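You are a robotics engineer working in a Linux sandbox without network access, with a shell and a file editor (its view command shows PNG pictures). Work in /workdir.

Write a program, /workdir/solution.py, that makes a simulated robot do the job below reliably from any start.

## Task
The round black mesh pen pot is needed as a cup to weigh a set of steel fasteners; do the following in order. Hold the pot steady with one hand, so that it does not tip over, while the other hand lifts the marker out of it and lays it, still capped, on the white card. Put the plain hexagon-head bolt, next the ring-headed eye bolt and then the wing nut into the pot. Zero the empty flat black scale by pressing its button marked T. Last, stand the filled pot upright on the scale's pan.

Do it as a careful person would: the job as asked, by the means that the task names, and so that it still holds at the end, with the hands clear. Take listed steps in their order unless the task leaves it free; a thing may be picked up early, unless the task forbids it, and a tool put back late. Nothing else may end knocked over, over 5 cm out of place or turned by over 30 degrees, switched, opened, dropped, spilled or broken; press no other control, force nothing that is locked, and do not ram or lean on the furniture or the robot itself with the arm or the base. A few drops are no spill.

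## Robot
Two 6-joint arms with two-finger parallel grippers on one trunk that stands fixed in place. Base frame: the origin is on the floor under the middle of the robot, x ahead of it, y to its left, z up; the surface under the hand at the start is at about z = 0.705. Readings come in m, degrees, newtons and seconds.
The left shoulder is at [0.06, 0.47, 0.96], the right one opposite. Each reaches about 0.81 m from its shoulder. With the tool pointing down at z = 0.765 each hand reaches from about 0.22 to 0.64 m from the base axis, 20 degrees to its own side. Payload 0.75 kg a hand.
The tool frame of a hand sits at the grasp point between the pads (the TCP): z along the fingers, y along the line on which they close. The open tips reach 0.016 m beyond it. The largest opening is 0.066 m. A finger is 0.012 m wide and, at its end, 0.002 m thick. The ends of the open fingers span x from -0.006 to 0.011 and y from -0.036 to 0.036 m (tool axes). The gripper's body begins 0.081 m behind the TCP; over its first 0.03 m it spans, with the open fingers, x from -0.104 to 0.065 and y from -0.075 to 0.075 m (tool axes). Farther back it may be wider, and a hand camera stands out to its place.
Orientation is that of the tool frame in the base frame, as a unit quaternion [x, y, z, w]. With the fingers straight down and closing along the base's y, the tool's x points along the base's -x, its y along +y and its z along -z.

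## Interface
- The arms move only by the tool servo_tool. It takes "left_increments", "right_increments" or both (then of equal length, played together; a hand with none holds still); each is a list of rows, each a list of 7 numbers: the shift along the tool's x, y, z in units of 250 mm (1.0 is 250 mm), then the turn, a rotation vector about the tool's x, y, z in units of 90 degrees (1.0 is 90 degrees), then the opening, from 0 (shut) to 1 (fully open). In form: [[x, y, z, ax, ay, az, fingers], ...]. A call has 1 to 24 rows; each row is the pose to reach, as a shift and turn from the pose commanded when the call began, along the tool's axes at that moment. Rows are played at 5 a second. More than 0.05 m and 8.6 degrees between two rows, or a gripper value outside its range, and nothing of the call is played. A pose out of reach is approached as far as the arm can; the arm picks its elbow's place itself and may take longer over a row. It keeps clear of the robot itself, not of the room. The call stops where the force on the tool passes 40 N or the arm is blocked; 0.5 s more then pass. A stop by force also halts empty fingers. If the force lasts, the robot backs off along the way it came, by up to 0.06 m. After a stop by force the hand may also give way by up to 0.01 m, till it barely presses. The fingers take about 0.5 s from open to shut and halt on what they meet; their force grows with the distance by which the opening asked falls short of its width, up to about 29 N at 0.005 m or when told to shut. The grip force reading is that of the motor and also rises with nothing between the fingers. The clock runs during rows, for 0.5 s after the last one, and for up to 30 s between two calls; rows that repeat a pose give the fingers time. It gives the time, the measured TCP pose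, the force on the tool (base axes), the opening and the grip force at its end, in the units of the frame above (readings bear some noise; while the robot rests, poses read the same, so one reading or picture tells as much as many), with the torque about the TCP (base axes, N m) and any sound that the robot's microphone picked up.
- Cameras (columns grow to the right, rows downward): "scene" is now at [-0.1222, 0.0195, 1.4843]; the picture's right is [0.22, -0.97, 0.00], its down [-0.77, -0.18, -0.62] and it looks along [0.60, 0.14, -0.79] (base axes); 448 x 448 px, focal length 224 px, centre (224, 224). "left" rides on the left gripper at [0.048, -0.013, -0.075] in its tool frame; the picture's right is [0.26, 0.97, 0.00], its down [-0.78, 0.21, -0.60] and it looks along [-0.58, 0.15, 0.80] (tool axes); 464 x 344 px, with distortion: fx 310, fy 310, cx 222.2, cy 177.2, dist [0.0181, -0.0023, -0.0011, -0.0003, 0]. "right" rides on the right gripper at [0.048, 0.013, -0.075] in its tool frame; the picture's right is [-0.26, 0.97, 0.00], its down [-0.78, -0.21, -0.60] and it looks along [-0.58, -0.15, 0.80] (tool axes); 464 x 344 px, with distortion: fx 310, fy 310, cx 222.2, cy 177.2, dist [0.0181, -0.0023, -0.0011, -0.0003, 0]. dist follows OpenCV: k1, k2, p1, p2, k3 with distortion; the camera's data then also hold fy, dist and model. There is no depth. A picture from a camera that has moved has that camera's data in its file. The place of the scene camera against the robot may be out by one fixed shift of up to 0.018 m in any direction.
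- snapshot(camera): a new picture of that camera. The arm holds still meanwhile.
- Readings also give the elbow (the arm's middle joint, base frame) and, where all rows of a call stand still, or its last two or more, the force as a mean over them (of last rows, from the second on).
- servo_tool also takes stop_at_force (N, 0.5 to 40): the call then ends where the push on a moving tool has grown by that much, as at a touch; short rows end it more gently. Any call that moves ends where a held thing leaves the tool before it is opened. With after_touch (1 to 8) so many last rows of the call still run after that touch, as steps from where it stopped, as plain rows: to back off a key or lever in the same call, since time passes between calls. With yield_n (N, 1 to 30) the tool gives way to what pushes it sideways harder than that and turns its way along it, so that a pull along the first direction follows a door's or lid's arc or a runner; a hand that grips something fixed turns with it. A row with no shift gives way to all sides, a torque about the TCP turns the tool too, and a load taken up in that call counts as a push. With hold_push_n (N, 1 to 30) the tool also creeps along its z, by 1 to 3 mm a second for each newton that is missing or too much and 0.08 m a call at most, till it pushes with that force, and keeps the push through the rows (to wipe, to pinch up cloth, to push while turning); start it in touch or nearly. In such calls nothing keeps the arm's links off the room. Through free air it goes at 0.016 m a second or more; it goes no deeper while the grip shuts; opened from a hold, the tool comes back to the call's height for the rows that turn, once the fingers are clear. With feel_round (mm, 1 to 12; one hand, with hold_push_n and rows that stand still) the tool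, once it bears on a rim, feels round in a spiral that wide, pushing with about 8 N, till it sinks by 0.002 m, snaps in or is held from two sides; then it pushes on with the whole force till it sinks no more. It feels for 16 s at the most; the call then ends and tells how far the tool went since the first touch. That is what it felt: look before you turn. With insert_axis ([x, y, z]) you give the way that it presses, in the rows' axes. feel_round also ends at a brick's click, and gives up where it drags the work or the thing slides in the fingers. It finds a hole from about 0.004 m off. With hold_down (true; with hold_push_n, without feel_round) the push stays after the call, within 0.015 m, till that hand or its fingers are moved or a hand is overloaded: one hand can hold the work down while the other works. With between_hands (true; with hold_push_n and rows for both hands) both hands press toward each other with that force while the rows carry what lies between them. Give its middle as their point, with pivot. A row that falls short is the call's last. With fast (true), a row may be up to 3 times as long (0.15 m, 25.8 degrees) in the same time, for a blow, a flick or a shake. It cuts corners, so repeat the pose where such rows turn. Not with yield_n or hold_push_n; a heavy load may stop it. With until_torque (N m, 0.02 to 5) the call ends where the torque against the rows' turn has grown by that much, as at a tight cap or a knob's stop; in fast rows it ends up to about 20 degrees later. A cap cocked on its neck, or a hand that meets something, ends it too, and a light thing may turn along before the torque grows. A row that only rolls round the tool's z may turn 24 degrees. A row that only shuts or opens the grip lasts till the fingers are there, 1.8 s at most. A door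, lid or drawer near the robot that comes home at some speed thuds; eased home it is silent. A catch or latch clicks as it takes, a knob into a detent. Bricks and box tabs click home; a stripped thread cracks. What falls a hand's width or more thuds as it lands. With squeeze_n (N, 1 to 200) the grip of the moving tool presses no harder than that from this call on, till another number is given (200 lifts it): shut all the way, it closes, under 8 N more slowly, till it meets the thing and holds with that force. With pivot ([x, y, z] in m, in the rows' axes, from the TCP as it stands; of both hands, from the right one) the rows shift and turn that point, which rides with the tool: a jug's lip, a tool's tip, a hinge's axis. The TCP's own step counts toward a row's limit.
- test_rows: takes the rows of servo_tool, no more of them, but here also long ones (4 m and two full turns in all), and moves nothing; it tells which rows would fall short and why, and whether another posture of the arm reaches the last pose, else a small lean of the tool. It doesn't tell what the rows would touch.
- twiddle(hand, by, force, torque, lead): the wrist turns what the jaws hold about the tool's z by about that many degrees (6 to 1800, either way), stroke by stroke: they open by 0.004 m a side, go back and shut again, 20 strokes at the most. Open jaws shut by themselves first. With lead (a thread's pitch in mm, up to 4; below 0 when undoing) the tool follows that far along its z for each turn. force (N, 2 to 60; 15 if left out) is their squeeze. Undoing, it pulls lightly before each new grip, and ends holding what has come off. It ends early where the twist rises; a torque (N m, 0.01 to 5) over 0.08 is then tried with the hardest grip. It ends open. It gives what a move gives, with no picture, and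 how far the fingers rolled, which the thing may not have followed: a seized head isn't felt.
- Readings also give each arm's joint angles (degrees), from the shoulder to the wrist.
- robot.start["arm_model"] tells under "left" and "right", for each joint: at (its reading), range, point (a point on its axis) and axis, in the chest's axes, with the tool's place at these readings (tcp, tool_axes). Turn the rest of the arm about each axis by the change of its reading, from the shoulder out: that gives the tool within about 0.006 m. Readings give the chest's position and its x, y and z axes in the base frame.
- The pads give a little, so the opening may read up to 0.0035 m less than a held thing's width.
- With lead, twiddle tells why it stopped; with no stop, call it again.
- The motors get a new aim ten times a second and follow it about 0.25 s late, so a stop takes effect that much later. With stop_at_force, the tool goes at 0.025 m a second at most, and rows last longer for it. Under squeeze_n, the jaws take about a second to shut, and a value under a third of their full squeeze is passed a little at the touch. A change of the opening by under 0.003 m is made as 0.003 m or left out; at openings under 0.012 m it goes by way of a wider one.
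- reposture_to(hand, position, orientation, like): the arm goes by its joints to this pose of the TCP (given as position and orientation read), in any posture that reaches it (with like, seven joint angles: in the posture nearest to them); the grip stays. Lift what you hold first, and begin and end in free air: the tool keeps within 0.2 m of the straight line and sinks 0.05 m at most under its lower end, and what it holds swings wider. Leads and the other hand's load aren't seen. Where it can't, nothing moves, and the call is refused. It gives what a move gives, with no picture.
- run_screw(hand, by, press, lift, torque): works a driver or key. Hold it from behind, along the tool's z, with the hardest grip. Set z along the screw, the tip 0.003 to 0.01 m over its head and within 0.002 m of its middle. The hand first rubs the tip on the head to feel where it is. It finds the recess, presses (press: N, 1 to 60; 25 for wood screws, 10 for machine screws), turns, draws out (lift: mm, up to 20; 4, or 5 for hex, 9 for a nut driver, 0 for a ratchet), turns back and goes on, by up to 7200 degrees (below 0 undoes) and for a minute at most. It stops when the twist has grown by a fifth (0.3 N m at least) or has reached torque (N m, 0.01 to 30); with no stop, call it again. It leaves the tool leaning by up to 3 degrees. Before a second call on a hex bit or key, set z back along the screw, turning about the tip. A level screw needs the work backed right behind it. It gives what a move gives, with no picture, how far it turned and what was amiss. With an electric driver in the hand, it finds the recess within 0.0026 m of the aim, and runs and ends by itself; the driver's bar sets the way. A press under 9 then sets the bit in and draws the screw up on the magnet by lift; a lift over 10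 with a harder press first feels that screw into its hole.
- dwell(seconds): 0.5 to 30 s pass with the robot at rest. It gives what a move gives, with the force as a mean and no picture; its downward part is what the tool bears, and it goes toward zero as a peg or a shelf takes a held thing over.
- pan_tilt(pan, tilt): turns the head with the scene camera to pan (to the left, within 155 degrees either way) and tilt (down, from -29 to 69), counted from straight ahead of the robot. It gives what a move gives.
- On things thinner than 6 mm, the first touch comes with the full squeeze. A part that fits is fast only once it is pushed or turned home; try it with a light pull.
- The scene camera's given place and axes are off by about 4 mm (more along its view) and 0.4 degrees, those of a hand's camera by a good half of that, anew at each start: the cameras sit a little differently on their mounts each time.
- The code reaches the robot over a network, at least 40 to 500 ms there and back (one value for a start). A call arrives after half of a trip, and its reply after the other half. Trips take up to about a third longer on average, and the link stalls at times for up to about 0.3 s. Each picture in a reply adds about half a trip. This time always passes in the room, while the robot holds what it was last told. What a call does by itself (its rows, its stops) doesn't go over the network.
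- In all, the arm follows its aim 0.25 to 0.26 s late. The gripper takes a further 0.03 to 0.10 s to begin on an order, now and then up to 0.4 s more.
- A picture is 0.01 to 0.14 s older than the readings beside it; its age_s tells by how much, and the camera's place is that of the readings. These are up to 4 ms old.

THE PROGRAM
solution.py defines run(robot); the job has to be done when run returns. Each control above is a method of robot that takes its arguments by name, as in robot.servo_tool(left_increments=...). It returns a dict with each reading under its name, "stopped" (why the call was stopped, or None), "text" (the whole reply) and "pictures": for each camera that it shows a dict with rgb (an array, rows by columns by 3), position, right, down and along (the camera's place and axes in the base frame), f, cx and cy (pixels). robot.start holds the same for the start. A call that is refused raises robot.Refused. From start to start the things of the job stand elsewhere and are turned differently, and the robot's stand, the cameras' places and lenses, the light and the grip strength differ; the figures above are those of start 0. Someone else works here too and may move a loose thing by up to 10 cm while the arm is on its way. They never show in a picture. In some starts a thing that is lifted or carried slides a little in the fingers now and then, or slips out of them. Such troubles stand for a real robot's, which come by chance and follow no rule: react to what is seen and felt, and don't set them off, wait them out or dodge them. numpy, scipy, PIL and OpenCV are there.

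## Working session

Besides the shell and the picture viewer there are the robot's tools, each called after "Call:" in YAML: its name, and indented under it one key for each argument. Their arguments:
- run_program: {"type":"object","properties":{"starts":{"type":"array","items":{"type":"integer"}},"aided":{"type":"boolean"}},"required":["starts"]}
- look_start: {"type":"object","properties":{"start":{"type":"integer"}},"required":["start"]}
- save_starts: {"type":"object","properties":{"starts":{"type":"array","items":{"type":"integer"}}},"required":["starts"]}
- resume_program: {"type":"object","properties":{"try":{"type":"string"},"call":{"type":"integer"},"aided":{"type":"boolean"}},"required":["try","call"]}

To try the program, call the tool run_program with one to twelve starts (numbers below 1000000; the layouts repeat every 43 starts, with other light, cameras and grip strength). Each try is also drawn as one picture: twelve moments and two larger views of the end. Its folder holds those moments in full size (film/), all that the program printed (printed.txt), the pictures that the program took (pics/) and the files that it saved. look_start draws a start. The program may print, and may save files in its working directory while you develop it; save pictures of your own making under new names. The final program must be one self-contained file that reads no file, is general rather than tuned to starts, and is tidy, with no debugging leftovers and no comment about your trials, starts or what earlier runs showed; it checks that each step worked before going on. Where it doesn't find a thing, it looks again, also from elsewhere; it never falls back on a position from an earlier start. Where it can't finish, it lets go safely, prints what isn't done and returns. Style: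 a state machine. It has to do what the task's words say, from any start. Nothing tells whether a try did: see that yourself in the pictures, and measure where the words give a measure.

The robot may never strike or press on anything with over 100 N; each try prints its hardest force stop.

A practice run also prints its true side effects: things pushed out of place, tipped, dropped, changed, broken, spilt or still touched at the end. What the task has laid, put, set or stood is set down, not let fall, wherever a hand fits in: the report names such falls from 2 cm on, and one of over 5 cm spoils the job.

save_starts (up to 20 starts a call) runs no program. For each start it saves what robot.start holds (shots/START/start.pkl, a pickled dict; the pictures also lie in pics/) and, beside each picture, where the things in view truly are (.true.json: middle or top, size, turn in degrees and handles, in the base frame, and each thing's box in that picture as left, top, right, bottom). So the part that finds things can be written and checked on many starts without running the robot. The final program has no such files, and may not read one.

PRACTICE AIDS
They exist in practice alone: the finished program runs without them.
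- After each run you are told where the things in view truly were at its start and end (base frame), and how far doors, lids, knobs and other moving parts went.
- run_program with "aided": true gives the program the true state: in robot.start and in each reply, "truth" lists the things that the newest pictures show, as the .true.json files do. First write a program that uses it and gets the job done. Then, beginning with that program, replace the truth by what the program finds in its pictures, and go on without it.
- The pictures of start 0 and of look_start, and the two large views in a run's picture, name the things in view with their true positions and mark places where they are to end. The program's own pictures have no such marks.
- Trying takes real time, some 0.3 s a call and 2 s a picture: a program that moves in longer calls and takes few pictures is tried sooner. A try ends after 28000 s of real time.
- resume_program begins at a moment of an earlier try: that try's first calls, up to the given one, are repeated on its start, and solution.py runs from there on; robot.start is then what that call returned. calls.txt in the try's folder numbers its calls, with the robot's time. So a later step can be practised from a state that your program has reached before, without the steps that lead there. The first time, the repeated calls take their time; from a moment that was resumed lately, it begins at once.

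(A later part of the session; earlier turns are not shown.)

```bash
cd /workdir && cat parts/p6* parts/p7*
```

```text
# ---------------------------------------------------------------------------------------------
# Moving
# ---------------------------------------------------------------------------------------------

STEP = 0.003
GENTLE_SQUEEZE, FULL_SQUEEZE = 6, 200
GRIP_WIDTHS = {"pot": (0.001, 0.015), "marker": (0.012, 0.024), "bolt": (0.005, 0.021), "eye bolt": (0.003, 0.012),
               "wing nut": (0.001, 0.022)}


class Arm:
    """One arm, moved in true coordinates: readings are corrected by the learnt joint offsets.

    The soft joints rest off their command. That difference (the lead) is kept through a move and
    trimmed by the readings afterwards.
    """

    def __init__(self, body, side):
        self.body, self.side = body, side
        self.camera = Camera(side)
        self.command = self.read_pose()
        self.order = self.width        # the opening that was last asked for
        self.held = None               # the name of what the fingers hold
        self.load = NO_LOAD            # and its corners, in the tool frame
        self.rest = None               # a pose in which that thing would stand or lie safely
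        self.way_out = None            # a pose in free air that the hand can slide back to

    def reading(self, name):
        return self.body.readings[f"{self.side}_{name}"]

    def read_pose(self):
        return np.array(self.reading("position")), Rotation.from_quat(self.reading("orientation")).as_matrix()

    @property
    def width(self):
        return float(self.reading("width"))

    @property
    def offsets(self):
        return self.camera.errors[:6]

    @property
    def q(self):
        return inverse(self.side, *self.read_pose()) + self.offsets

    @property
    def pose(self):
        return forward(self.side, self.q)

    @property
    def lead(self):
        return inverse(self.side, *self.command) + self.offsets - self.q

    def points(self):
        return np.vstack([hand_points(max(self.width, self.order)), self.load])

    def obstacles(self):
        return arm_obstacles(self.side, self.q, self.width)

    def play(self, path, speed, rest=2, **options):
        """Command the joint angles of a path, in rows of at most `speed` metres."""
        corners = [inverse(self.side, *self.command)] + [q - self.offsets for q in path]
        fine = np.vstack([np.linspace(a, b, 2 + int(np.abs(b - a).max() / (0.25 * DEG)))[1:]
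                          for a, b in zip(corners, corners[1:])])
        fine[:, 2] = np.maximum(fine[:, 2], UPPER_BEND + 8 * DEG)
        p, R = forward(self.side, np.vstack([corners[0], fine]))
        effort = np.cumsum(np.maximum(np.linalg.norm(np.diff(p, axis=0), axis=1) / speed,
                                      Rotation.from_matrix(flip(R[:-1]) @ R[1:]).magnitude() / (7.5 * DEG)))
        marks = np.linspace(0, effort[-1], int(effort[-1]) + 2)[1:]
        rows = list(np.minimum(np.searchsorted(effort, marks), len(effort) - 1) + 1) + [-1] * rest
        while rows:
            batch, rows = rows[:24], rows[24:]
            p0, R0 = self.command
            increments = [[*map(float, (p[i] - p0) @ R0 / 0.25), *map(float, spin_of(R0.T @ R[i]) / (90 * DEG)),
                           float(np.clip(self.order / FULL_OPENING, 0, 1))] for i in batch]
            reply = self.body.call("servo_tool", **{f"{self.side}_increments": increments}, **options)
            self.command = p[batch[-1]], R[batch[-1]]
            if reply["stopped"] or f"{self.side} hand out of reach" in reply["text"]:
                self.command = self.read_pose()
                raise Setback(f"the {self.side} arm stopped: {reply['stopped'] or 'out of reach'}")

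    def lead_toward(self, q):
        """The lead for a move to q: the shoulder starts only once its slack is taken up."""
        lead, change = self.lead, q[1] - self.q[1]
        if change > 0.1 * DEG:
            lead[1] = max(lead[1], 0.3 * DEG)
        elif change < -0.1 * DEG:
            lead[1] = min(lead[1], -1.2 * DEG)
        return lead

    def swing(self, path):
        """Move by the joints through the given postures."""
        self.play([q - (0, 0.5 * DEG, 0, 0, 0, 0) for q in path], 0.035)

    def slide(self, p, R, speed=0.015, within=0.003, tries=3):
        """Move in a straight line, then trim until the hand is within that distance."""
        p0, R0 = self.pose
        t = np.linspace(0, 1, 9)[1:, None]
        path = inverse(self.side, p0 + t * (p - p0), R0 @ spin(t * spin_of(R0.T @ R)))
        goal = path[-1]
        if np.abs(np.diff(np.vstack([self.q, path]), axis=0)).max() > 40 * DEG:
            raise Setback(f"the {self.side} wrist cannot follow a straight line here")
        self.play(path + self.lead_toward(goal), speed)
        for _ in range(tries):
            if np.linalg.norm(self.pose[0] - p) < within:
                break
            self.play([self.q + 0.8 * (goal - self.q) + self.lead_toward(goal)], speed)

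    def lower(self, p, R, above=0.008, below=0.008, press=0.001, until=None):
        """Come down in small steps onto something that is expected in this pose, and rest on it.

        The command is left `press` lower than where the hand came to bear. A sound may end the move
        sooner. Gives the height of the hand over that pose.
        """
        self.slide(p + above * UP, R, speed=0.01, tries=1)
        stalls, free_lead = 0, self.lead
        for _ in range(int((above + below) / STEP) + 6):
            height = self.pose[0][2] - p[2]
            if height < -below:
                break
            self.slide(p + (height - STEP) * UP, R, tries=0)
            if until and self.body.heard(until):
                return self.pose[0][2] - p[2]
            if height - (self.pose[0][2] - p[2]) > STEP / 3:
                stalls, free_lead = 0, self.lead
            elif (stalls := stalls + 1) > (height > STEP):
                self.play([inverse(self.side, self.pose[0] - press * UP, R) + free_lead], 0.01, rest=1)
                return self.pose[0][2] - p[2]
        raise Setback(f"the {self.side} hand met nothing where it came down")

    def push_down(self, depth):
        p, R = forward(self.side, self.q + self.lead)
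        self.play([inverse(self.side, p - depth * UP, R)], 0.01, rest=1)

    def rise(self):
        """Go back to free air."""
        if self.way_out:
            way_out, self.way_out = self.way_out, None
            self.slide(*way_out, within=0.015, tries=2)

    def set_fingers(self, opening, **options):
        self.order = float(np.clip(opening, 0, FULL_OPENING))
        self.play([self.q + self.lead], 0.01, rest=3, **options)

    def grip(self, name, squeezes=(FULL_SQUEEZE,)):
        """Shut the fingers on a thing, with one squeeze after the other. Their width then has to fit it."""
        opening = self.order
        for squeeze in squeezes:
            self.set_fingers(0, squeeze_n=squeeze)
        if not self.fits(name):
            self.set_fingers(opening)
            raise Setback(f"the {self.side} hand did not get hold of the {name}")
        self.held, self.rest = name, self.pose

    def fits(self, name):
        return GRIP_WIDTHS[name][0] < self.width < GRIP_WIDTHS[name][1]

    def check_hold(self):
        if not self.fits(self.held):
            raise Setback(f"the {self.held} has slipped out of the {self.side} hand")

    def release(self, wider):
        self.held, self.load = None, NO_LOAD
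        self.set_fingers(self.width + wider, squeeze_n=FULL_SQUEEZE)


class Body:
    """The robot with its latest readings."""

    def __init__(self, robot):
        self.robot = robot
        self.readings = dict(robot.start)
        self.sounds = []
        self.arms = {side: Arm(self, side) for side in SIDES}
        self.cameras = {"scene": Camera("scene"), **{side: arm.camera for side, arm in self.arms.items()}}

    def call(self, control, **arguments):
        reply = getattr(self.robot, control)(**arguments)
        self.readings.update(reply)
        self.sounds += [line for line in reply["text"].splitlines() if line.startswith("heard")]
        return reply

    def look(self, name):
        return View(self.cameras[name], self.call("snapshot", camera=name)["pictures"][name], self.arms)

    def heard(self, sound):
        return any(sound in line for line in self.sounds)

    def other(self, arm):
        return self.arms[SIDES[1 - SIDES.index(arm.side)]]


# ---------------------------------------------------------------------------------------------
# The robot at the table: moves that keep clear of what is known, and looks that add to it
# ---------------------------------------------------------------------------------------------

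# How each thing is looked at: the height aimed at, the radius to be seen and the camera's distances.
LOOKS = {"scale": (0.018, 0.11, (0.30, 0.36)), "card": (0.0, 0.07, (0.22, 0.28)), "pot": (0.09, 0.05, (0.17, 0.22)),
         "close": (0.005, 0.035, (0.19, 0.23)), "wide": (0.005, 0.08, (0.30, 0.36))}
STANDING_SCORE, LYING_SCORE = 0.15, 0.3   # from which the marker counts as found in the pot and on the table


class Worker:
    def __init__(self, robot):
        self.body, self.bench = Body(robot), Bench()
        self.arms = self.body.arms
        self.things = self.bench.things
        self.doubted = set()   # things that were not where they were expected

    def holding(self, name):
        return next((arm for arm in self.arms.values() if arm.held == name), None)

    def free_arms(self, target):
        """The arms that hold nothing, the nearest first."""
        nearest = [self.arms[SIDES[i]] for i in np.argsort(shoulder_distances(target))]
        return [arm for arm in nearest if not arm.held]

    def space(self, arm, *touching):
        """What an arm has to keep clear of in a job for which the other one is parked, unless that is in use."""
        other = self.body.other(arm)
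        obstacles = [DECK, *arm_obstacles(other.side, other.q if other.held else parking(other.side), other.width),
                     *self.bench.obstacles(touching)]
        touched = [self.bench.obstacle("pot")] if "pot" in touching else []
        (touched if "table" in touching else obstacles).append(table_top)
        return Space(arm.side, obstacles, self.bench.clutter, touched)

    def route(self, arm, goal):
        arm.rise()
        obstacles = [DECK, table_top, *self.body.other(arm).obstacles(), *self.bench.obstacles()]
        arm.swing(plan_route(arm, goal, Space(arm.side, obstacles, self.bench.clutter)))

    def park(self, arm):
        if not arm.held and travel(arm.q, parking(arm.side)) > 0.4:
            self.route(arm, parking(arm.side))

    def go(self, arm, p, R):
        self.park(self.body.other(arm))
        self.route(arm, inverse(arm.side, p, R))

    def approach(self, plan, hover, opening=None, above=ABOVE):
        """Bring a hand straight down to that height over its planned pose. Gives the arm."""
        arm = self.arms[plan.side]
        arm.rise()
        arm.order = arm.order if opening is None else opening
        self.go(arm, plan.p + above, plan.R)
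        arm.way_out = plan.p + above, plan.R
        arm.slide(plan.p + hover * UP, plan.R)
        return arm

    # Looking

    def look_at(self, target, kind, arms=None, shunned=()):
        """Take a picture of a place with the first of the arms that can."""
        height, radius, distances = LOOKS[kind]
        target, trouble = np.r_[target[:2], min(target[2], TABLE + SCALE_HEIGHT) + height], Setback("no hand is free to look")
        for arm in arms or self.free_arms(target):
            screens = self.space(arm, *[kind, "marker"] * (kind == "pot"), "scale", *FASTENERS, "table").obstacles
            try:
                arm.rise()
                arm.order = arm.order if arm.held else FULL_OPENING
                plan = plan_look(arm, self.space(arm), target, radius, distances, screens, shunned)
            except Setback as setback:
                trouble = setback
                continue
            self.go(arm, plan.p, plan.R)
            return self.body.look(arm.side)
        raise trouble

    def update(self, view, name, reach=0.16):
        """Take a thing's place from a picture. Gives the sighting, if there is one."""
        known = self.things.get(name)
        sighting = sight(view, name, known, reach)
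        if sighting:
            self.things[name] = sighting.thing
            if name == "scale" and known and not sighting.shows_display:
                sighting.thing.yaw += np.pi * round((known.yaw - sighting.thing.yaw) / np.pi)
            if name == "pot" and known and self.bench.marker:
                self.bench.marker = self.bench.marker.moved(sighting.thing.p - known.p)
        return sighting

    def locate(self, name, arms=None, shunned=()):
        """Look for the scale, the card or the pot from one side after the other. Gives its sighting."""
        shunned = list(shunned)
        for attempt in range(5):
            if attempt == 2:
                for arm in self.arms.values():
                    self.park(arm)
            if attempt or name not in self.things:
                self.update(self.body.look("scene"), name, 1.0 if attempt > 1 else 0.16)
            known = self.things.get(name)
            target = known.p if known else self.bench.next_to_search(self.things["pot"].p, 0.25)
            view = self.look_at(target, name if known and attempt != 2 else "wide", arms, shunned)
            sighting = self.update(view, name)
            self.bench.take_in(view)
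            if sighting and (name != "scale" or sighting.shows_display):
                self.doubted.discard(name)
                return sighting
            if not sighting or sighting.thing.shift_from(known or sighting.thing) < 0.02:
                shunned.append(unit(view.pose()[0] - target))
        raise Setback(f"the {name} cannot be found")

    def known(self, name, arms=None):
        """The scale, the card or the pot; it is looked for first if its place is in doubt."""
        if name in self.doubted or name not in self.things:
            self.locate(name, arms)
        return self.things[name]

    def confirm(self, arm, name, spot=(0, 0)):
        """Check from where the hand is that a thing has stayed in place.

        Gives how far from its expected place the hand sees that spot of it.
        """
        expected = self.things[name]
        own = Sighting(self.body.look(arm.side), expected)
        if own.agrees(expected) and own.firmness > 2:
            return own.thing.point(*spot) - expected.point(*spot)
        if own.agrees(expected) or Sighting(self.body.look("scene"), expected).agrees(expected):
            return np.zeros(3)
        self.doubted.add(name)
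        raise Setback(f"the {name} is not where it was")

    def study_marker(self, arms):
        """Look at the pot from two sides for the marker in it. Gives the pictures."""
        views, shunned = [], [self.bench.marker.axis] if self.bench.marker else []
        while len(views) < 2:
            pot = self.things["pot"]
            if self.holding("pot"):
                sighting = Sighting(self.look_at(pot.p, "pot", arms, shunned), pot)
                self.things["pot"] = sighting.thing if sighting.agrees(pot) else pot
            else:
                sighting = self.locate("pot", arms, shunned)
                views = views if sighting.thing.shift_from(pot) < 0.01 or len(shunned) > 3 else []
            views.append(sighting.view)
            shunned.append(unit(sighting.view.pose()[0] - pot.point(0, 0, POT_HEIGHT)))
        return views

    def search(self, name, centre, radius):
        """Look for a fastener, first where there are clues to it, till it is seen well from close by."""
        visited, sides = [], []
        for _ in range(16):
            clue = self.bench.clue(name, visited)
            target = clue.p if clue else self.bench.next_to_search(centre, radius)
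            shunned = [side for place, side in zip(visited, sides) if np.linalg.norm(place - target) < 0.04]
            visited.append(target)
            try:
                view = self.look_at(target, "close" if clue else "wide", shunned=shunned)
            except Setback:
                sides.append(UP)
                continue
            sides.append(unit(view.pose()[0] - target))
            found = self.bench.take_in(view).get(name)
            if found and view.pixel_size(found.p) < 0.0009:
                return found
            if clue and clue.name == name and clue.score >= SURE and len(visited) == 1:
                centre, radius = clue.p, 0.12
                self.bench.doubt(centre, 0.13)
        raise Setback(f"the {name} cannot be found")

    # Handling

    def pinch(self, plan, squeezes):
        """Take the pot by its wall. Gives the arm."""
        arm = self.approach(plan, 0.05, PINCH_OPENING)
        shift = self.confirm(arm, "pot")
        arm.slide(plan.p + shift + 0.03 * UP, plan.R, within=0.002)
        arm.slide(plan.p + shift, plan.R, speed=0.008, within=0.002)
        arm.grip("pot", squeezes)
        return arm

    def pick(self, plan, thing):
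        """Take a thing that lies on the table with the fingertips, and lift it."""
        grip = GRIPS[thing.name]
        arm = self.approach(plan, HOVER, grip.opening)
        view = self.body.look(arm.side)
        seen = Oddness(view, Grid.around(thing.p, 0.1, 0.001), self.bench.hidden(view)).follow(thing) or thing
        self.bench.forget(thing, thing.name)
        self.bench.clues.append(thing)
        if seen.score < 0.5 or seen.shift_from(thing) > 0.012:
            self.bench.take_in(view)
            raise Setback(f"the {thing.name} is not where it was")
        p = plan.p + seen.p - thing.p
        # A hand that leans sideways meets the table early with its lower finger, and follows that down as it shuts.
        early = (grip.opening - grip.thickness) / 2 * abs(plan.R[2, 1])
        if arm.lower(p + early * UP, plan.R, press=0.001 + early) > 0.007:
            raise Setback(f"the {arm.side} hand met something over the {thing.name}")
        arm.grip(thing.name)
        arm.load = held_points(seen, p, plan.R)
        self.bench.forget(thing, thing.name)
        arm.rise()
        arm.check_hold()

    def set_down(self, arm, p, R, wider):
        """Lower what the hand holds till it bears in this pose, let go of it and rise."""
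        arm.lower(p, R, above=0.014, below=0.014, press=-0.004)
        arm.check_hold()
        arm.release(wider)
        arm.rise()

    def put_back(self, arm):
        """Free a hand safely: what it holds is set down where it was taken or was meant to lie."""
        p, R = arm.rest
        if arm.held == "pot" and not len(arm.load):
            arm.release(0.016)
            arm.rise()
            self.doubted.add("pot")
            return
        if arm.held == "pot":
            arm.slide(p + POT_LIFT * UP, R, speed=0.012)
            arm.way_out = p + ABOVE, R
        else:
            self.approach(Plan(0, arm.side, p, R), HOVER)
        self.set_down(arm, p, R, 0.016)

    def carry_pot(self, carry, onto=None):
        """Stand the pot in another place: on the table, or on the thing that is named."""
        arm = self.pinch(carry.pinch, (GENTLE_SQUEEZE, FULL_SQUEEZE))
        p, R = arm.rest
        pot = self.things["pot"]
        arm.load, arm.way_out = (rod(pot.p, pot.p + POT_HEIGHT * UP, POT_RADIUS, 16) - p) @ R, None
        self.doubted.add("pot")
        arm.slide(p + POT_LIFT * UP, R, speed=0.008, within=0.008)
        arm.check_hold()
        p, R = carry.setting.p, carry.setting.R
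        arm.slide(p + POT_LIFT * UP, R, speed=0.012)
        arm.check_hold()
        if onto:
            self.confirm(arm, onto)
        arm.way_out = p + ABOVE, R
        self.set_down(arm, p, R, 0.016)
        self.things["pot"] = Thing("pot", carry.foot, 0.0, level=carry.foot[2])
```

```bash
cd /workdir && cat parts/p8*; cat dev/harness.py dev/lg.py dev/pics.py dev/ed.py dev/build.py
```

```text
# ---------------------------------------------------------------------------------------------
# The job
# ---------------------------------------------------------------------------------------------

State = Enum("State", "SURVEY FIND_MARKER HOLD_POT TAKE_MARKER PICK_MARKER LAY_MARKER CHECK_MARKER LET_GO_OF_POT "
                      "FIND_FASTENER PICK_FASTENER MOVE_POT INSERT_FASTENER CHECK_FASTENER ZERO_SCALE WEIGH_POT "
                      "CHECK_POT DONE")
# The state that follows a setback; where none is named the same state is tried again.
AFTER_SETBACK = {State.HOLD_POT: State.FIND_MARKER, State.TAKE_MARKER: State.FIND_MARKER,
                 State.PICK_MARKER: State.FIND_MARKER, State.PICK_FASTENER: State.FIND_FASTENER,
                 State.MOVE_POT: State.FIND_FASTENER, State.WEIGH_POT: State.CHECK_POT}
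STEPS = {"marker": "the marker is not on the card", "bolt": "the bolt is not in the pot",
         "eye bolt": "the eye bolt is not in the pot", "wing nut": "the wing nut is not in the pot",
         "scale": "the scale is not zeroed", "pot": "the pot is not on the scale"}
MOST_SETBACKS = 8   # in one step
AWKWARD = 9.0       # the cost of a fastener's plan from which the pot is rather moved first

Fetch = namedtuple("Fetch", "cost grip")


class Job(Worker):
    """The state machine. Each state is the method of its name, which gives the next state."""

    def __init__(self, robot):
        super().__init__(robot)
        self.refused = robot.Refused
        self.steps = list(STEPS)   # what is still to do
        self.setbacks = Counter()
        self.sightings, self.survey_views = [], []
        self.lost_at = {}          # where things have slipped out of a hand
        self.carry = None          # a planned move of the pot
        self.pot_moves = Counter()

    def run(self):
        state = State.SURVEY
        while state != State.DONE:
            try:
                state = getattr(self, state.name.lower())()
            except (Setback, self.refused) as setback:
                print(f"{state.name}: {setback}")
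                self.setbacks[self.steps[0]] += 1
                self.carefully(self.recover)
                state = AFTER_SETBACK.get(state, state) if max(self.setbacks.values()) <= MOST_SETBACKS else State.DONE
        self.leave()
        print("Not done: " + "; ".join(STEPS[step] for step in self.steps) if self.steps else "The job is done.")

    def carefully(self, action, arms=None):
        """Do something with each arm, twice if the first try fails."""
        for arm in arms or self.arms.values():
            for _ in range(2):
                try:
                    action(arm)
                    break
                except (Setback, self.refused) as setback:
                    print(setback)

    def recover(self, arm):
        """After a setback: notice what has slipped, stand a lifted pot back, and return to free air."""
        if arm.held:
            arm.set_fingers(0)
        if arm.held and not arm.fits(arm.held):
            self.lost_at[arm.held] = arm.pose[0]
            self.bench.doubt(arm.pose[0], 0.2)
            self.doubted |= {arm.held} & {"pot"}
            arm.way_out = arm.way_out or (arm.pose[0] + 0.03 * UP, arm.pose[1])
            arm.release(0.02)
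        if arm.held != "pot":
            arm.rise()
        elif len(arm.load) or self.setbacks["marker"] % 3 == 0 and not self.holding("marker"):
            self.put_back(arm)

    def leave(self):
        for name in (*FASTENERS, "marker", "pot"):
            if arm := self.holding(name):
                self.carefully(self.put_back, [arm])
        self.carefully(self.park)

    # Calibration

    def survey(self):
        """Let both hands look at the scale, the pot and the card in many postures, and calibrate by that."""
        for arm in self.arms.values():
            self.park(arm)
        self.body.call("pan_tilt", pan=(0, 12, -12)[self.setbacks["marker"] % 3], tilt=50)
        scene = self.body.look("scene")
        self.sightings += [s for name in CONVINCING if (s := sight(scene, name))]
        rough = {name: outline_guesses(scene, name)[0] for name in ("scale", "pot")}
        rough.update({s.thing.name: s.thing for s in self.sightings if s.view is scene})
        self.survey_views.append(scene)
        marks = {side: FingerMarks(self.survey_with(arm, rough)) for side, arm in self.arms.items()}
        things, kept = calibrate(self.body.cameras, self.sightings, marks)
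        if not {"scale", "pot"} <= set(things) or min(sum(s.view.camera.name == side for s in kept) for side in SIDES) < 6:
            raise Setback("too little was seen to calibrate the arms")
        for camera in self.body.cameras.values():
            camera.calibrated = True
        self.things.update(things)
        views = [s.view for s in kept if s.thing.name == "pot"]
        self.bench.marker = marker_in_pot(views, things["pot"])
        for view in self.survey_views:
            self.bench.take_in(view)
        return State.HOLD_POT if self.bench.marker.score >= STANDING_SCORE else State.FIND_MARKER

    def survey_with(self, arm, rough):
        views = []
        arm.order = FULL_OPENING
        for k in range(7):
            target = list(rough.values())[k % len(rough)].p
            try:
                plan = plan_survey_look(arm, self.space(arm), target, [view.q for view in views])
            except Setback:
                continue
            self.go(arm, plan.p, plan.R)
            views.append(self.body.look(arm.side))
            for name in CONVINCING:
                if sighting := sight(views[-1], name, rough.get(name), 0.12):
                    self.sightings.append(sighting)
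                    rough.setdefault(name, sighting.thing)
        if not views:
            raise Setback(f"the {arm.side} hand cannot look at the things")
        self.survey_views += views
        return views

    # The marker

    def find_marker(self):
        if self.holding("marker"):
            return State.LAY_MARKER
        if "marker" in self.lost_at and self.see_marker_lying(self.lost_at["marker"]):
            return State.CHECK_MARKER
        views = self.study_marker(None)
        marker = marker_in_pot(views, self.things["pot"])
        self.bench.marker = marker if marker.score >= STANDING_SCORE else None
        if self.bench.marker:
            return State.TAKE_MARKER if self.holding("pot") else State.HOLD_POT
        if self.see_marker_lying(marker_lying(self.body.look("scene")).p):
            return State.CHECK_MARKER
        raise Setback("the marker cannot be found")

    def see_marker_lying(self, near):
        """Look for the marker on the table round a place; if it is there, look again from close by."""
        self.things.pop("marker", None)
        for kind in ("wide", "card"):
            marker = marker_lying(self.look_at(near, kind), near)
            if marker.score < LYING_SCORE:
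                return False
            near = marker.p
        self.things["marker"], self.bench.marker = marker, None
        return True

    def takings(self, arm):
        return plan_takings(self.space(arm, "marker"), self.space(arm, "marker", "table"), self.bench.marker,
                            self.known("card"))

    def hold_pot(self):
        plan = cheapest(lambda arm: plan_hold(self.space(arm, "pot"), self.things["pot"], self.bench.marker,
                                              self.takings(self.body.other(arm))), self.arms.values())
        self.pinch(plan, (GENTLE_SQUEEZE, 2 * GENTLE_SQUEEZE))
        return State.TAKE_MARKER

    def take_marker(self):
        holder = self.holding("pot")
        arm = self.body.other(holder)
        views, pot = self.study_marker([arm]), self.things["pot"]
        planned = self.bench.marker = marker_in_pot(views, pot)
        takings = self.takings(arm)
        cost = costs_beside(takings, holder.obstacles())
        best = self.space(arm).best(takings.p, takings.R, cost, "take the marker beside the other hand")
        (before, at, _, lifted, laid), R = best.p, best.R[0]
        arm.order = MARKER_OPENING
        self.go(arm, before, R)
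        arm.slide(before, R)
        marker = self.bench.marker = marker_in_pot(views + [self.body.look(arm.side)], pot)
        shift = marker.point(MARKER_HOLD) - planned.point(MARKER_HOLD)
        if marker.score < STANDING_SCORE or np.linalg.norm(shift) > 0.012:
            raise Setback("the marker is not where it was")
        arm.way_out = before, R
        arm.slide(at + shift, R, speed=0.01, within=0.002)
        arm.grip("marker", (GENTLE_SQUEEZE, FULL_SQUEEZE))
        holder.check_hold()
        arm.load, arm.rest = held_marker(marker, *arm.pose), (laid, best.R[-1])
        arm.way_out, self.bench.marker = (lifted + shift, R), None
        arm.slide(*arm.way_out, speed=0.01, within=0.008)
        arm.way_out = None
        arm.check_hold()
        return State.LAY_MARKER

    def pick_marker(self):
        marker, card = self.things["marker"], self.known("card")

        def fetch(grip):
            space = self.space(self.arms[grip.side], "marker", "table")
            laying = space.best(*laying_poses(space, card, held_points(marker, grip.p, grip.R)), "reach the card")
            return Fetch(grip.cost + laying.cost, grip)

        self.lost_at["marker"] = marker.p
        self.pick(cheapest(fetch, self.grips(marker)).grip, marker)
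        return State.LAY_MARKER

    def lay_marker(self):
        if not (arm := self.holding("marker")):
            return State.FIND_MARKER
        space = self.space(arm, "table")
        p, R, cost = laying_poses(space, self.known("card", [arm]), arm.load)
        plan = space.best(p, R, cost + 0.2 * travel(inverse(arm.side, p, R), arm.q), "reach the card")
        arm.rest = plan.p, plan.R
        self.approach(plan, 0.05)
        arm.check_hold()
        self.set_down(arm, plan.p + self.confirm(arm, "card"), plan.R, RELEASE)
        self.lost_at["marker"] = self.things["card"].p
        return State.CHECK_MARKER

    def check_marker(self):
        view = self.look_at(self.things["card"].p, "card")
        marker = marker_lying(view, self.things["card"].p)
        if marker.score >= LYING_SCORE:
            self.things["marker"] = marker
        if "marker" not in self.things:
            self.setbacks["marker"] += 1
            return State.FIND_MARKER
        if not self.update(view, "card"):
            self.locate("card")
        self.bench.take_in(view)
        card, marker = self.things["card"], self.things["marker"]
        if np.all(np.abs((marker.p - card.p) @ card.axes)[:2] < np.subtract(CARD_HALF, (0.03, 0.014))):
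            return State.LET_GO_OF_POT
        self.setbacks["marker"] += 1
        return State.PICK_MARKER

    def let_go_of_pot(self):
        if holder := self.holding("pot"):
            self.park(self.body.other(holder))
            self.put_back(holder)
        self.steps.pop(0)
        return State.FIND_FASTENER

    # The fasteners

    def grips(self, thing):
        """The few best ways in which the free hands can take a thing from the table."""
        plans = [plan for arm in self.free_arms(thing.p)
                 for plan in grip_plans(self.space(arm, thing.name, "table"), thing)]
        return sorted(plans, key=lambda plan: plan.cost)[:5]

    def plan_fetch(self, thing):
        """The grip with which a fastener is best brought into the pot."""
        def fetch(grip):
            insertion = plan_insertion(self.space(self.arms[grip.side], thing.name, "pot"), self.things["pot"],
                                       held_points(thing, grip.p, grip.R), GRIPS[thing.name].thickness + RELEASE)
            return Fetch(grip.cost + insertion.cost, grip)

        return cheapest(fetch, self.grips(thing))

    def plan_carry_to(self, goal):
        return cheapest(lambda arm: plan_carry(self.space(arm, "pot"), self.things["pot"], goal), self.arms.values())

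    def plan_making_room(self, thing):
        """The move of the pot after which a fastener is fetched best; its cost is that of both."""
        pot = self.things["pot"]

        def move(goal):
            carry = self.plan_carry_to(goal)
            self.things["pot"] = Thing("pot", carry.foot, 0.0)
            try:
                return carry._replace(cost=3.0 + 0.3 * carry.cost + self.plan_fetch(thing).cost)
            finally:
                self.things["pot"] = pot

        return cheapest(move, self.bench.places_for_pot())

    def find_fastener(self):
        name = self.steps[0]
        if self.holding(name):
            return State.INSERT_FASTENER
        pot = self.known("pot")
        self.search(name, *((self.lost_at[name], 0.12) if name in self.lost_at else (pot.p, 0.25)))
        return State.PICK_FASTENER

    def pick_fastener(self):
        thing = self.things[self.steps[0]]
        plans = []
        for planner in (self.plan_fetch, self.plan_making_room)[:1 if self.pot_moves[thing.name] > 1 else 2]:
            try:
                plans += [planner(thing)] if not plans or plans[0].cost > AWKWARD else []
            except Setback:
                continue
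        if not plans:
            raise Setback(f"neither hand can bring the {thing.name} to the pot")
        plan = min(plans, key=lambda plan: plan.cost)
        if isinstance(plan, Carry):
            self.carry = plan
            return State.MOVE_POT
        self.lost_at[thing.name] = thing.p
        self.pick(plan.grip, thing)
        return State.INSERT_FASTENER

    def move_pot(self):
        self.carry_pot(self.carry)
        self.pot_moves[self.steps[0]] += 1
        return State.FIND_FASTENER

    def insert_fastener(self):
        if not (arm := self.holding(self.steps[0])):
            return State.FIND_FASTENER
        pot = self.known("pot", [arm])
        plan = plan_insertion(self.space(arm, "pot"), pot, arm.load, arm.width + RELEASE)
        hover = pot.p[2] + POT_HEIGHT + 0.02 - place(plan.p, plan.R, arm.points())[:, 2].min()
        self.approach(plan, hover, above=(hover + 0.025) * UP)
        arm.check_hold()
        p = plan.p + self.confirm(arm, "pot")
        arm.slide(p + (hover - 0.012) * UP, plan.R, within=0.002)
        arm.slide(p, plan.R, speed=0.008)
        self.confirm(arm, "pot")
        arm.check_hold()
        arm.release(RELEASE)
        arm.rise()
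        return State.CHECK_FASTENER

    def check_fastener(self):
        name = self.steps[0]
        self.locate("pot")
        if name in self.things:
            raise Setback(f"the {name} lies beside the pot")
        self.bench.potted.append(self.steps.pop(0))
        return State.FIND_FASTENER if self.steps[0] in FASTENERS else State.ZERO_SCALE

    # The scale

    def zero_scale(self):
        scale = self.locate("scale").thing
        plan = cheapest(lambda arm: plan_press(self.space(arm, "scale"), scale), self.arms.values())
        arm = self.approach(plan, 0.04, 0.0)
        p = plan.p + self.confirm(arm, "scale", BUTTON_AT)
        self.body.sounds.clear()
        arm.lower(p, plan.R, until="click")
        for _ in range(6):
            if not self.body.heard("click"):
                arm.push_down(0.0015)
        arm.rise()
        if not self.body.heard("click"):
            raise Setback("the button did not click")
        self.steps.pop(0)
        return State.WEIGH_POT

    def weigh_pot(self):
        self.locate("pot")
        pan = self.known("scale").point(*PAN_AT, SCALE_HEIGHT)
        self.carry_pot(self.plan_carry_to(pan), "scale")
        return State.CHECK_POT

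    def check_pot(self):
        pan = Thing("pot", self.known("scale").point(*PAN_AT), 0.0, level=TABLE + SCALE_HEIGHT)
        shunned = []
        for _ in range(2):
            view = self.look_at(pan.p, "scale", shunned=shunned)
            sighting = sight(view, "pot", pan, 0.1)
            if sighting and sighting.thing.shift_from(pan) < 0.035:
                self.steps.pop(0)
                return State.DONE
            if sighting:
                self.things["pot"] = sighting.thing
                break
            shunned.append(unit(view.pose()[0] - pan.p))
            self.things["pot"].p[2] = TABLE
        self.setbacks["pot"] += 1
        return State.WEIGH_POT


def run(robot):
    Job(robot).run()
import pickle, sys, traceback, time
np.set_printoptions(precision=3,suppress=True,linewidth=200)
LOG=[];JOB=[]
class Tap:
    def __init__(s,r):s.r=r;s.start=r.start;s.Refused=r.Refused;s.truth={};LOG.append(('start',{},r.start,None));s.note(r.start)
    def note(s,r):
        for t in r.get('truth',[]):s.truth[t['name']]=t
    def __getattr__(s,n):
        f=getattr(s.r,n)
        def g(**k):
            r=f(**k);s.note(r);fr=sys._getframe(1);st=[]
            while fr:st.append(fr.f_code.co_name);fr=fr.f_back
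            j=JOB[0];b=j.body;m=j.bench.marker
            LOG.append((n,k,r,dict(stack=st[1:st.index('run')],errors={c:(v.errors.copy(),v.calibrated) for c,v in b.cameras.items()},
                things={n:(t.p.copy(),t.yaw,t.score) for n,t in j.things.items()},marker=m and (m.top,m.axis,m.score),step=j.steps[:1],
                arms={n:(a.held,a.load.copy()) for n,a in b.arms.items()})))
            return r
        return g
def run(robot):
    t0=time.process_time();tap=Tap(robot);j=Job(tap);JOB.append(j)
    try:j.run()
    except Exception:print(traceback.format_exc()[-1200:])
    pickle.dump(LOG,open('log.pkl','wb'))
    print('calls',len(LOG),'pics',sum(l[0]=='snapshot' for l in LOG),'cpu',round(time.process_time()-t0),'moves',sum(j.pot_moves.values()))
"""summary of a run's log: python3 lg.py run [from to]"""
import pickle,sys,itertools,numpy as np
L=pickle.load(open(f'/workdir/runs/{sys.argv[1]}/log.pkl','rb'))
np.set_printoptions(precision=4,suppress=True,linewidth=200)
if len(sys.argv)<3:
    for k,g in itertools.groupby(list(enumerate(L))[1:],lambda x:x[1][3]['stack'][-1]):
        g=list(g);print(k,g[0][0],'-',g[-1][0],'pics',[i for i,l in g if l[0]=='snapshot'],[(i,l[2]['stopped'][:50]) for i,l in g if l[2].get('stopped')] or '',[(i,x) for i,l in g for x in l[2]['text'].splitlines() if x.startswith('heard')] or '')
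else:
    for i in range(int(sys.argv[2]),int(sys.argv[3])+1):
        n,k,r,x=L[i];s='left' if 'left_increments' in k else 'right'
        if n=='servo_tool':print(i,'/'.join(x['stack'][2:5]),s[0],len(k[s+'_increments']),np.array(r[s+'_position']),'F',r[s+'_ft_force'],'w',r[s+'_width'],r['stopped'] or '')
        else:print(i,n,k,'/'.join(x['stack'][2:4]))
"""contact sheet of logged pictures with the program's belief drawn in: pics.py run ncols scale i i i ..."""
from off import *
def views(run):
    L=pickle.load(open(f'/workdir/runs/{run}/log.pkl','rb'));b=S.Body(FakeRobot(L[0][2]));T={};out={}
    for i,(n,k,r,x) in enumerate(L):
        for t in r.get('truth',[]):T[t['name']]=t
        b.readings.update(r)
        if n=='snapshot':
            for c,v in b.cameras.items():v.errors,v.calibrated=L[-1][3]['errors'][c]
            for s,a in b.arms.items():a.held,a.load=x['arms'][s]
            v=S.View(b.cameras[k['camera']],r['pictures'][k['camera']],b.arms);v.i=i;v.T=dict(T);v.x=x;v.stack=x['stack']
            v.things={n:S.Thing(n,t[0],t[1],t[2],t[0][2]) for n,t in x['things'].items()};v.marker=x['marker'] and S.Marker(*x['marker'])
            v.arms={s:(a.pose,a.width,a.held,a.load) for s,a in b.arms.items()};out[i]=v
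    return out
def paint(v,gamma=.7,marks=True):
    im=((v.rgb/255.)**gamma*255).astype(np.uint8)[...,::-1].copy()
    def dots(P,col):
        p,R=v.pose()
        for u in v.project(P[(P-p)@R[:,2]>.01]):
            if np.abs(u).max()<999:cv2.circle(im,tuple(np.round(u*4).astype(int)),3,col,-1,cv2.LINE_AA,2)
    if marks:
        for n,t in v.things.items():
            dots(S.place(t.p,t.axes,np.vstack(S.SHAPES[n] if n in S.SHAPES else [o['points'] for o in S.OUTLINES[n]])),(0,0,255))
        if v.marker:dots(v.marker.corners(),(0,255,0))
        for pose,w,h,load in v.arms.values():
            if len(load):dots(S.place(*pose,load),(255,128,0))
    if im.shape[0]!=344:im=im[50:394];im=np.pad(im,((0,0),(8,8),(0,0)))
    cv2.putText(im,'%d %s %s'%(v.i,v.camera.name[0],v.stack[-1]),(5,16),0,.55,(0,255,255),1,cv2.LINE_AA)
    return im
def sheet(ims,n,k,f='/workdir/dev/s.png'):
    ims=[cv2.resize(i,None,fx=k,fy=k,interpolation=cv2.INTER_AREA if k<1 else cv2.INTER_CUBIC) for i in ims]
    while len(ims)%n:ims.append(ims[0]*0)
    cv2.imwrite(f,np.vstack([np.hstack(ims[i:i+n]) for i in range(0,len(ims),n)]))
if __name__=='__main__':
    V=views(sys.argv[1]);sheet([paint(V[int(i)]) for i in sys.argv[4:]],int(sys.argv[2]),float(sys.argv[3]))
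def sub(f,*pairs):
    f='/workdir/parts/'+[x for x in __import__('os').listdir('/workdir/parts') if x.startswith(f)][0]
    s=open(f).read()
    for a,b in pairs:
        assert s.count(a)==1,(f,s.count(a),a)
        s=s.replace(a,b)
    open(f,'w').write(s)
def cut(f,start,end,new):
    """replace from start up to (not including) end"""
    f='/workdir/parts/'+[x for x in __import__('os').listdir('/workdir/parts') if x.startswith(f)][0]
    s=open(f).read();assert s.count(start)==1,(start,s.count(start));a=s.index(start);b=s.index(end,a+1) if end else len(s)
    open(f,'w').write(s[:a]+new+s[b:])
import glob,sys
s='\n'.join(open(f).read() for f in sorted(glob.glob('/workdir/parts/p*.py')))
for extra in sys.argv[1:]: s+='\n\n'+open(f'/workdir/dev/{extra}.py').read()
open('/workdir/solution.py','w').write(s.rstrip('\n')+'\n')
compile(s,'solution','exec');print(len(s.splitlines()),'lines')
```

```bash
cd /workdir/dev && python3 lg.py 011_start27 | cut -c1-250; cat ../runs/011_start27/printed.txt | head -30; cat t12.py; cat off.py
```

```text
survey 1 - 38 pics [4, 6, 8, 10, 12, 16, 18, 21, 24, 27, 29, 31, 34, 36, 38]  
hold_pot 39 - 49 pics [42]  
take_marker 50 - 65 pics [51, 53, 58]  
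lay_marker 66 - 77 pics [69]  
check_marker 78 - 79 pics [79]  
let_go_of_pot 80 - 83 pics []  
find_fastener 84 - 87 pics [85, 87]  
pick_fastener 88 - 99 pics [90]  
insert_fastener 100 - 111 pics [105, 109]  
check_fastener 112 - 113 pics [113]  
find_fastener 114 - 116 pics [116]  
move_pot 117 - 140 pics [121]  
find_fastener 141 - 145 pics [142, 145]  
pick_fastener 146 - 158 pics [149]  
carefully 159 - 160 pics []  
find_fastener 161 - 163 pics [163]  
pick_fastener 164 - 174 pics [167]  
carefully 175 - 175 pics []  
find_fastener 176 - 178 pics [178]  
pick_fastener 179 - 189 pics [181]  
insert_fastener 190 - 194 pics [193, 194]  
carefully 195 - 196 pics []  
insert_fastener 197 - 211 pics [198, 199, 201, 202, 204, 205, 208, 209, 211]  
carefully 212 - 212 pics []  
insert_fastener 213 - 226 pics [214, 215, 217, 218, 220, 221, 223, 224, 226]  
carefully 227 - 227 pics []  
insert_fastener 228 - 241 pics [229, 230, 232, 233, 235, 236, 238, 239, 241]  
carefully 242 - 242 pics []  
insert_fastener 243 - 258 pics [244, 245, 247, 248, 250, 251, 253, 257, 258]  
carefully 259 - 260 pics []  
insert_fastener 261 - 274 pics [262, 263, 265, 266, 268, 269, 271, 272, 274]  
carefully 275 - 275 pics []  
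insert_fastener 276 - 289 pics [277, 278, 280, 281, 283, 284, 286, 287, 289]  
carefully 290 - 290 pics []  
leave 291 - 303 pics []  
PICK_FASTENER: the left hand did not get hold of the eye bolt
PICK_FASTENER: the left hand did not get hold of the eye bolt
INSERT_FASTENER: the pot is not where it was
INSERT_FASTENER: the pot cannot be found
INSERT_FASTENER: the pot cannot be found
INSERT_FASTENER: the pot cannot be found
INSERT_FASTENER: the pot is not where it was
INSERT_FASTENER: the pot cannot be found
INSERT_FASTENER: the pot cannot be found
Not done: the eye bolt is not in the pot; the wing nut is not in the pot; the scale is not zeroed; the pot is not on the scale
calls 304 pics 92 cpu 82 moves 1
from pics import *
V=views(sys.argv[1]);name=sys.argv[2]
for i,v in V.items():
    if v.stack[-1]=='survey' or name not in v.things:continue
    t=v.things[name];s=S.Sighting(v,t)
    if s.in_sight<8:continue
    print(i,v.camera.name[0],v.stack[min(2,len(v.stack)-1)][:10].ljust(10),v.stack[-1][:10].ljust(10),'sight',s.in_sight,s.counts,np.round(s.shares,2),'firm %.1f'%s.firmness,'conv',int(s.convincing),'agr',int(s.agrees(t)),(s.thing.p-t.p)[:2]*1e3)
"""offline helpers: load the parts as a module, rebuild Views from logs"""
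import glob,pickle,types,sys,numpy as np,cv2,json
np.set_printoptions(precision=3,suppress=True,linewidth=200)
S=types.ModuleType('S')
import linecache
for f in sorted(glob.glob('/workdir/parts/p*.py')):exec(compile(open(f).read(),f,'exec'),S.__dict__)
class FakeRobot:
    def __init__(s,start):s.start=start
def start_views(n):
    d=pickle.load(open(f'/workdir/shots/{n}/start.pkl','rb'));b=S.Body(FakeRobot(d));T={}
    for c in['scene','left','right']:
        for t in json.load(open(f'/workdir/shots/{n}/pics/000_{c}.true.json'))['things']:T.setdefault(t['name'],t)
    return b,{c:S.View(b.cameras[c],d['pictures'][c],b.arms) for c in b.cameras},T
NAMES={'scale':'parts scale','card':'test card','pot':'pen pot','bolt':'bolt','eye bolt':'eye bolt','wing nut':'wing nut'}
def tyaw(name,t):return np.radians(t['yaw']+(90 if name=='scale' else 0))
def load(run,final=True):
    """-> body, list of (call index, View, truth so far, stack), truth"""
    L=pickle.load(open(f'/workdir/runs/{run}/log.pkl','rb'));b=S.Body(FakeRobot(L[0][2]));T={};out=[]
    E=[l[3]['errors'] for l in L if l[3] and l[3]['errors']]
    for i,(n,k,r,x) in enumerate(L):
        for t in r.get('truth',[]):T[t['name']]=t
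        b.readings.update(r)
        if n=='snapshot':
            e=E[-1] if final else x['errors']
            for c,v in b.cameras.items():v.errors,v.calibrated=e[c]
            v=S.View(b.cameras[k['camera']],r['pictures'][k['camera']],b.arms);v.i=i;v.T=dict(T);v.stack=x['stack'];v.armq={s:(a.q,a.width) for s,a in b.arms.items()};out.append(v)
    return b,out,T
def true_thing(name,T):t=T[NAMES[name]];return S.Thing(name,t['centre'],tyaw(name,t))
DATA=['008_start12']+['009_start%d'%n for n in(1,2,17,24,27,28,37,42)]
```

```bash
cd /workdir/dev && python3 lg.py 011_start28 | cut -c1-250; cat ../runs/011_start28/printed.txt | head -30; ls ../runs/011_start28
```

```text
survey 1 - 40 pics [4, 6, 8, 11, 14, 17, 20, 22, 25, 28, 30, 32, 36, 38, 40]  
hold_pot 41 - 51 pics [44]  
take_marker 52 - 65 pics [54, 56, 59]  
lay_marker 66 - 80 pics [69]  
check_marker 81 - 82 pics [82]  
let_go_of_pot 83 - 85 pics []  
find_fastener 86 - 91 pics [87, 91]  
pick_fastener 92 - 103 pics [95]  
insert_fastener 104 - 116 pics [107, 108, 114]  
check_fastener 117 - 119 pics [119]  
find_fastener 120 - 122 pics [122]  
move_pot 123 - 146 pics [127]  
find_fastener 147 - 151 pics [149, 151]  
pick_fastener 152 - 164 pics [155]  
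insert_fastener 165 - 174 pics [168, 171]  
check_fastener 175 - 177 pics [177]  
find_fastener 178 - 180 pics [180]  
pick_fastener 181 - 191 pics [183]  
insert_fastener 192 - 200 pics [194, 197]  
check_fastener 201 - 203 pics [203]  
zero_scale 204 - 217 pics [206, 210]  [(216, 'heard: click')]
weigh_pot 218 - 247 pics [220, 224, 238]  
check_pot 248 - 251 pics [249, 251]  
weigh_pot 252 - 266 pics [253, 254, 256, 258, 260, 261, 263, 264, 266]  
check_pot 267 - 270 pics [268, 270]  
weigh_pot 271 - 285 pics [272, 273, 275, 277, 279, 280, 282, 283, 285]  
check_pot 286 - 289 pics [287, 289]  
weigh_pot 290 - 304 pics [291, 292, 294, 296, 298, 299, 301, 302, 304]  
check_pot 305 - 308 pics [306, 308]  
leave 309 - 310 pics []  
WEIGH_POT: the pot cannot be found
WEIGH_POT: the pot cannot be found
WEIGH_POT: the pot cannot be found
The job is done.
calls 311 pics 81 cpu 52 moves 1
calls.txt
film
film.png
log.pkl
pics
printed.txt
solution.py
```

```bash
cd /workdir/dev && python3 pics.py 011_start28 3 1 238 249 251 268 306 308
```

```text
(no output)
```

View /workdir/dev/s.png

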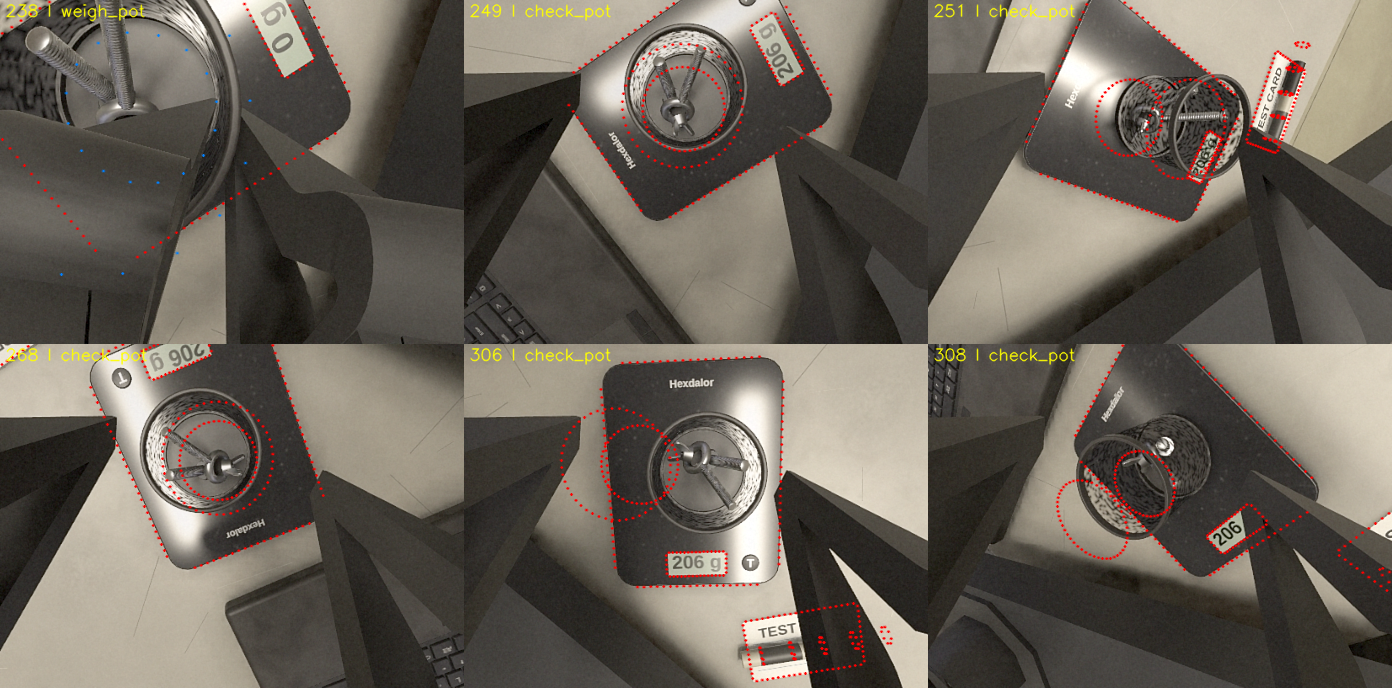

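```bash
cd /workdir/dev && python3 pics.py 011_start27 3 1 145 149 163 167 178 181; python3 lg.py 011_start27 146 189
```

```text
146 route/park/go r 19 [ 0.3004 -0.4431  1.0477] F [12.4, 2.3, 5.1] w 0.066 
147 route/go/approach l 20 [ 0.5451 -0.0014  0.8168] F [-17.2, 16.0, 5.4] w 0.0257 
148 approach/pick/pick_fastener l 6 [ 0.5469 -0.002   0.7661] F [-17.4, 16.7, 7.6] w 0.0257 
149 snapshot {'camera': 'left'} pick_fastener
150 lower/pick/pick_fastener l 5 [ 0.5484 -0.0034  0.7462] F [-6.5, 4.8, 5.4] w 0.0257 
151 lower/pick/pick_fastener l 3 [ 0.548  -0.0023  0.7434] F [-21.1, 16.6, 7.8] w 0.0257 
152 lower/pick/pick_fastener l 3 [ 0.5466 -0.0027  0.74  ] F [-5.6, 3.8, 5.5] w 0.0257 
153 lower/pick/pick_fastener l 3 [ 0.5464 -0.0028  0.7368] F [-2.6, 0.5, 5.1] w 0.0257 
154 lower/pick/pick_fastener l 3 [ 0.5457 -0.0025  0.7333] F [-12.8, 10.1, 9.5] w 0.0257 
155 lower/pick/pick_fastener l 3 [ 0.5458 -0.0027  0.7335] F [-10.5, 8.3, 11.1] w 0.0259 
156 pick/pick_fastener l 2 [ 0.5461 -0.0029  0.7334] F [-17.8, 15.4, 15.2] w 0.0259 
157 grip/pick/pick_fastener l 4 [ 0.5473 -0.0038  0.7324] F [-18.7, 13.2, 10.9] w 0.0 
158 grip/pick/pick_fastener l 4 [ 0.5499 -0.0041  0.7336] F [3.5, -2.9, 5.4] w 0.0252 
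159 rise/recover/carefully l 9 [0.5426 0.0007 0.7946] F [10.9, -9.6, -8.5] w 0.0259 
160 rise/recover/carefully l 3 [ 0.5443 -0.0013  0.8059] F [5.7, -4.9, -7.3] w 0.0259 
161 route/park/go l 20 [0.3127 0.4347 1.0519] F [11.0, -3.2, 3.7] w 0.0259 
162 route/go/look_at r 19 [ 0.5239 -0.0368  0.8147] F [-16.3, -13.0, 4.6] w 0.066 
163 snapshot {'camera': 'right'} search/find_fastener
164 route/park/go r 19 [ 0.3011 -0.442   1.0485] F [12.1, 1.8, 4.5] w 0.066 
165 route/go/approach l 20 [ 0.5505 -0.0041  0.819 ] F [-16.3, 14.2, 3.4] w 0.0259 
166 approach/pick/pick_fastener l 6 [ 0.5495 -0.0046  0.7653] F [-14.7, 12.0, 7.4] w 0.0259 
167 snapshot {'camera': 'left'} pick_fastener
168 lower/pick/pick_fastener l 5 [ 0.5494 -0.0055  0.7425] F [-18.9, 18.0, 8.5] w 0.0259 
169 lower/pick/pick_fastener l 3 [ 0.5493 -0.0055  0.7383] F [-10.5, 9.1, 6.6] w 0.0259 
170 lower/pick/pick_fastener l 3 [ 0.5489 -0.0059  0.7349] F [-20.9, 16.6, 7.5] w 0.0259 
171 lower/pick/pick_fastener l 3 [ 0.5494 -0.0078  0.734 ] F [-1.8, 2.0, 5.9] w 0.0259 
172 pick/pick_fastener l 2 [ 0.5504 -0.0083  0.7337] F [-20.8, 18.0, 12.2] w 0.0262 
173 grip/pick/pick_fastener l 4 [ 0.5509 -0.0086  0.7319] F [-17.7, 15.0, 9.7] w 0.0 
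174 grip/pick/pick_fastener l 4 [ 0.5532 -0.0091  0.7339] F [-13.2, 11.0, 7.8] w 0.0259 
175 rise/recover/carefully l 9 [ 0.5485 -0.0076  0.803 ] F [20.7, -17.3, -8.3] w 0.0259 
176 route/park/go l 21 [0.3143 0.4349 1.0526] F [11.3, -3.2, 4.2] w 0.0259 
177 route/go/look_at r 19 [ 0.5279 -0.0403  0.8126] F [-15.5, -12.9, 5.1] w 0.066 
178 snapshot {'camera': 'right'} search/find_fastener
179 route/go/approach r 19 [ 0.5621 -0.0126  0.81  ] F [-6.7, -8.4, 4.7] w 0.0259 
180 approach/pick/pick_fastener r 6 [ 0.5598 -0.0149  0.7519] F [-13.7, -15.7, 9.6] w 0.0259 
181 snapshot {'camera': 'right'} pick_fastener
182 lower/pick/pick_fastener r 5 [ 0.5614 -0.0138  0.7286] F [-12.8, -14.9, 9.6] w 0.0259 
183 lower/pick/pick_fastener r 3 [ 0.5616 -0.0119  0.7281] F [-1.8, -2.1, 5.9] w 0.0259 
184 lower/pick/pick_fastener r 3 [ 0.5608 -0.0127  0.7261] F [1.8, 0.9, 4.0] w 0.0259 
185 lower/pick/pick_fastener r 3 [ 0.5587 -0.0143  0.7222] F [-9.7, -10.8, 7.6] w 0.0259 
186 lower/pick/pick_fastener r 3 [ 0.5594 -0.0137  0.7219] F [-13.8, -13.9, 12.3] w 0.0262 
187 pick/pick_fastener r 2 [ 0.5595 -0.0137  0.7219] F [-7.7, -6.4, 8.0] w 0.0259 
188 grip/pick/pick_fastener r 4 [ 0.5613 -0.0156  0.7219] F [-4.6, -6.2, 7.2] w 0.0065 
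189 rise/pick/pick_fastener r 9 [ 0.5606 -0.0138  0.7918] F [17.0, 19.0, -12.2] w 0.0065 
```

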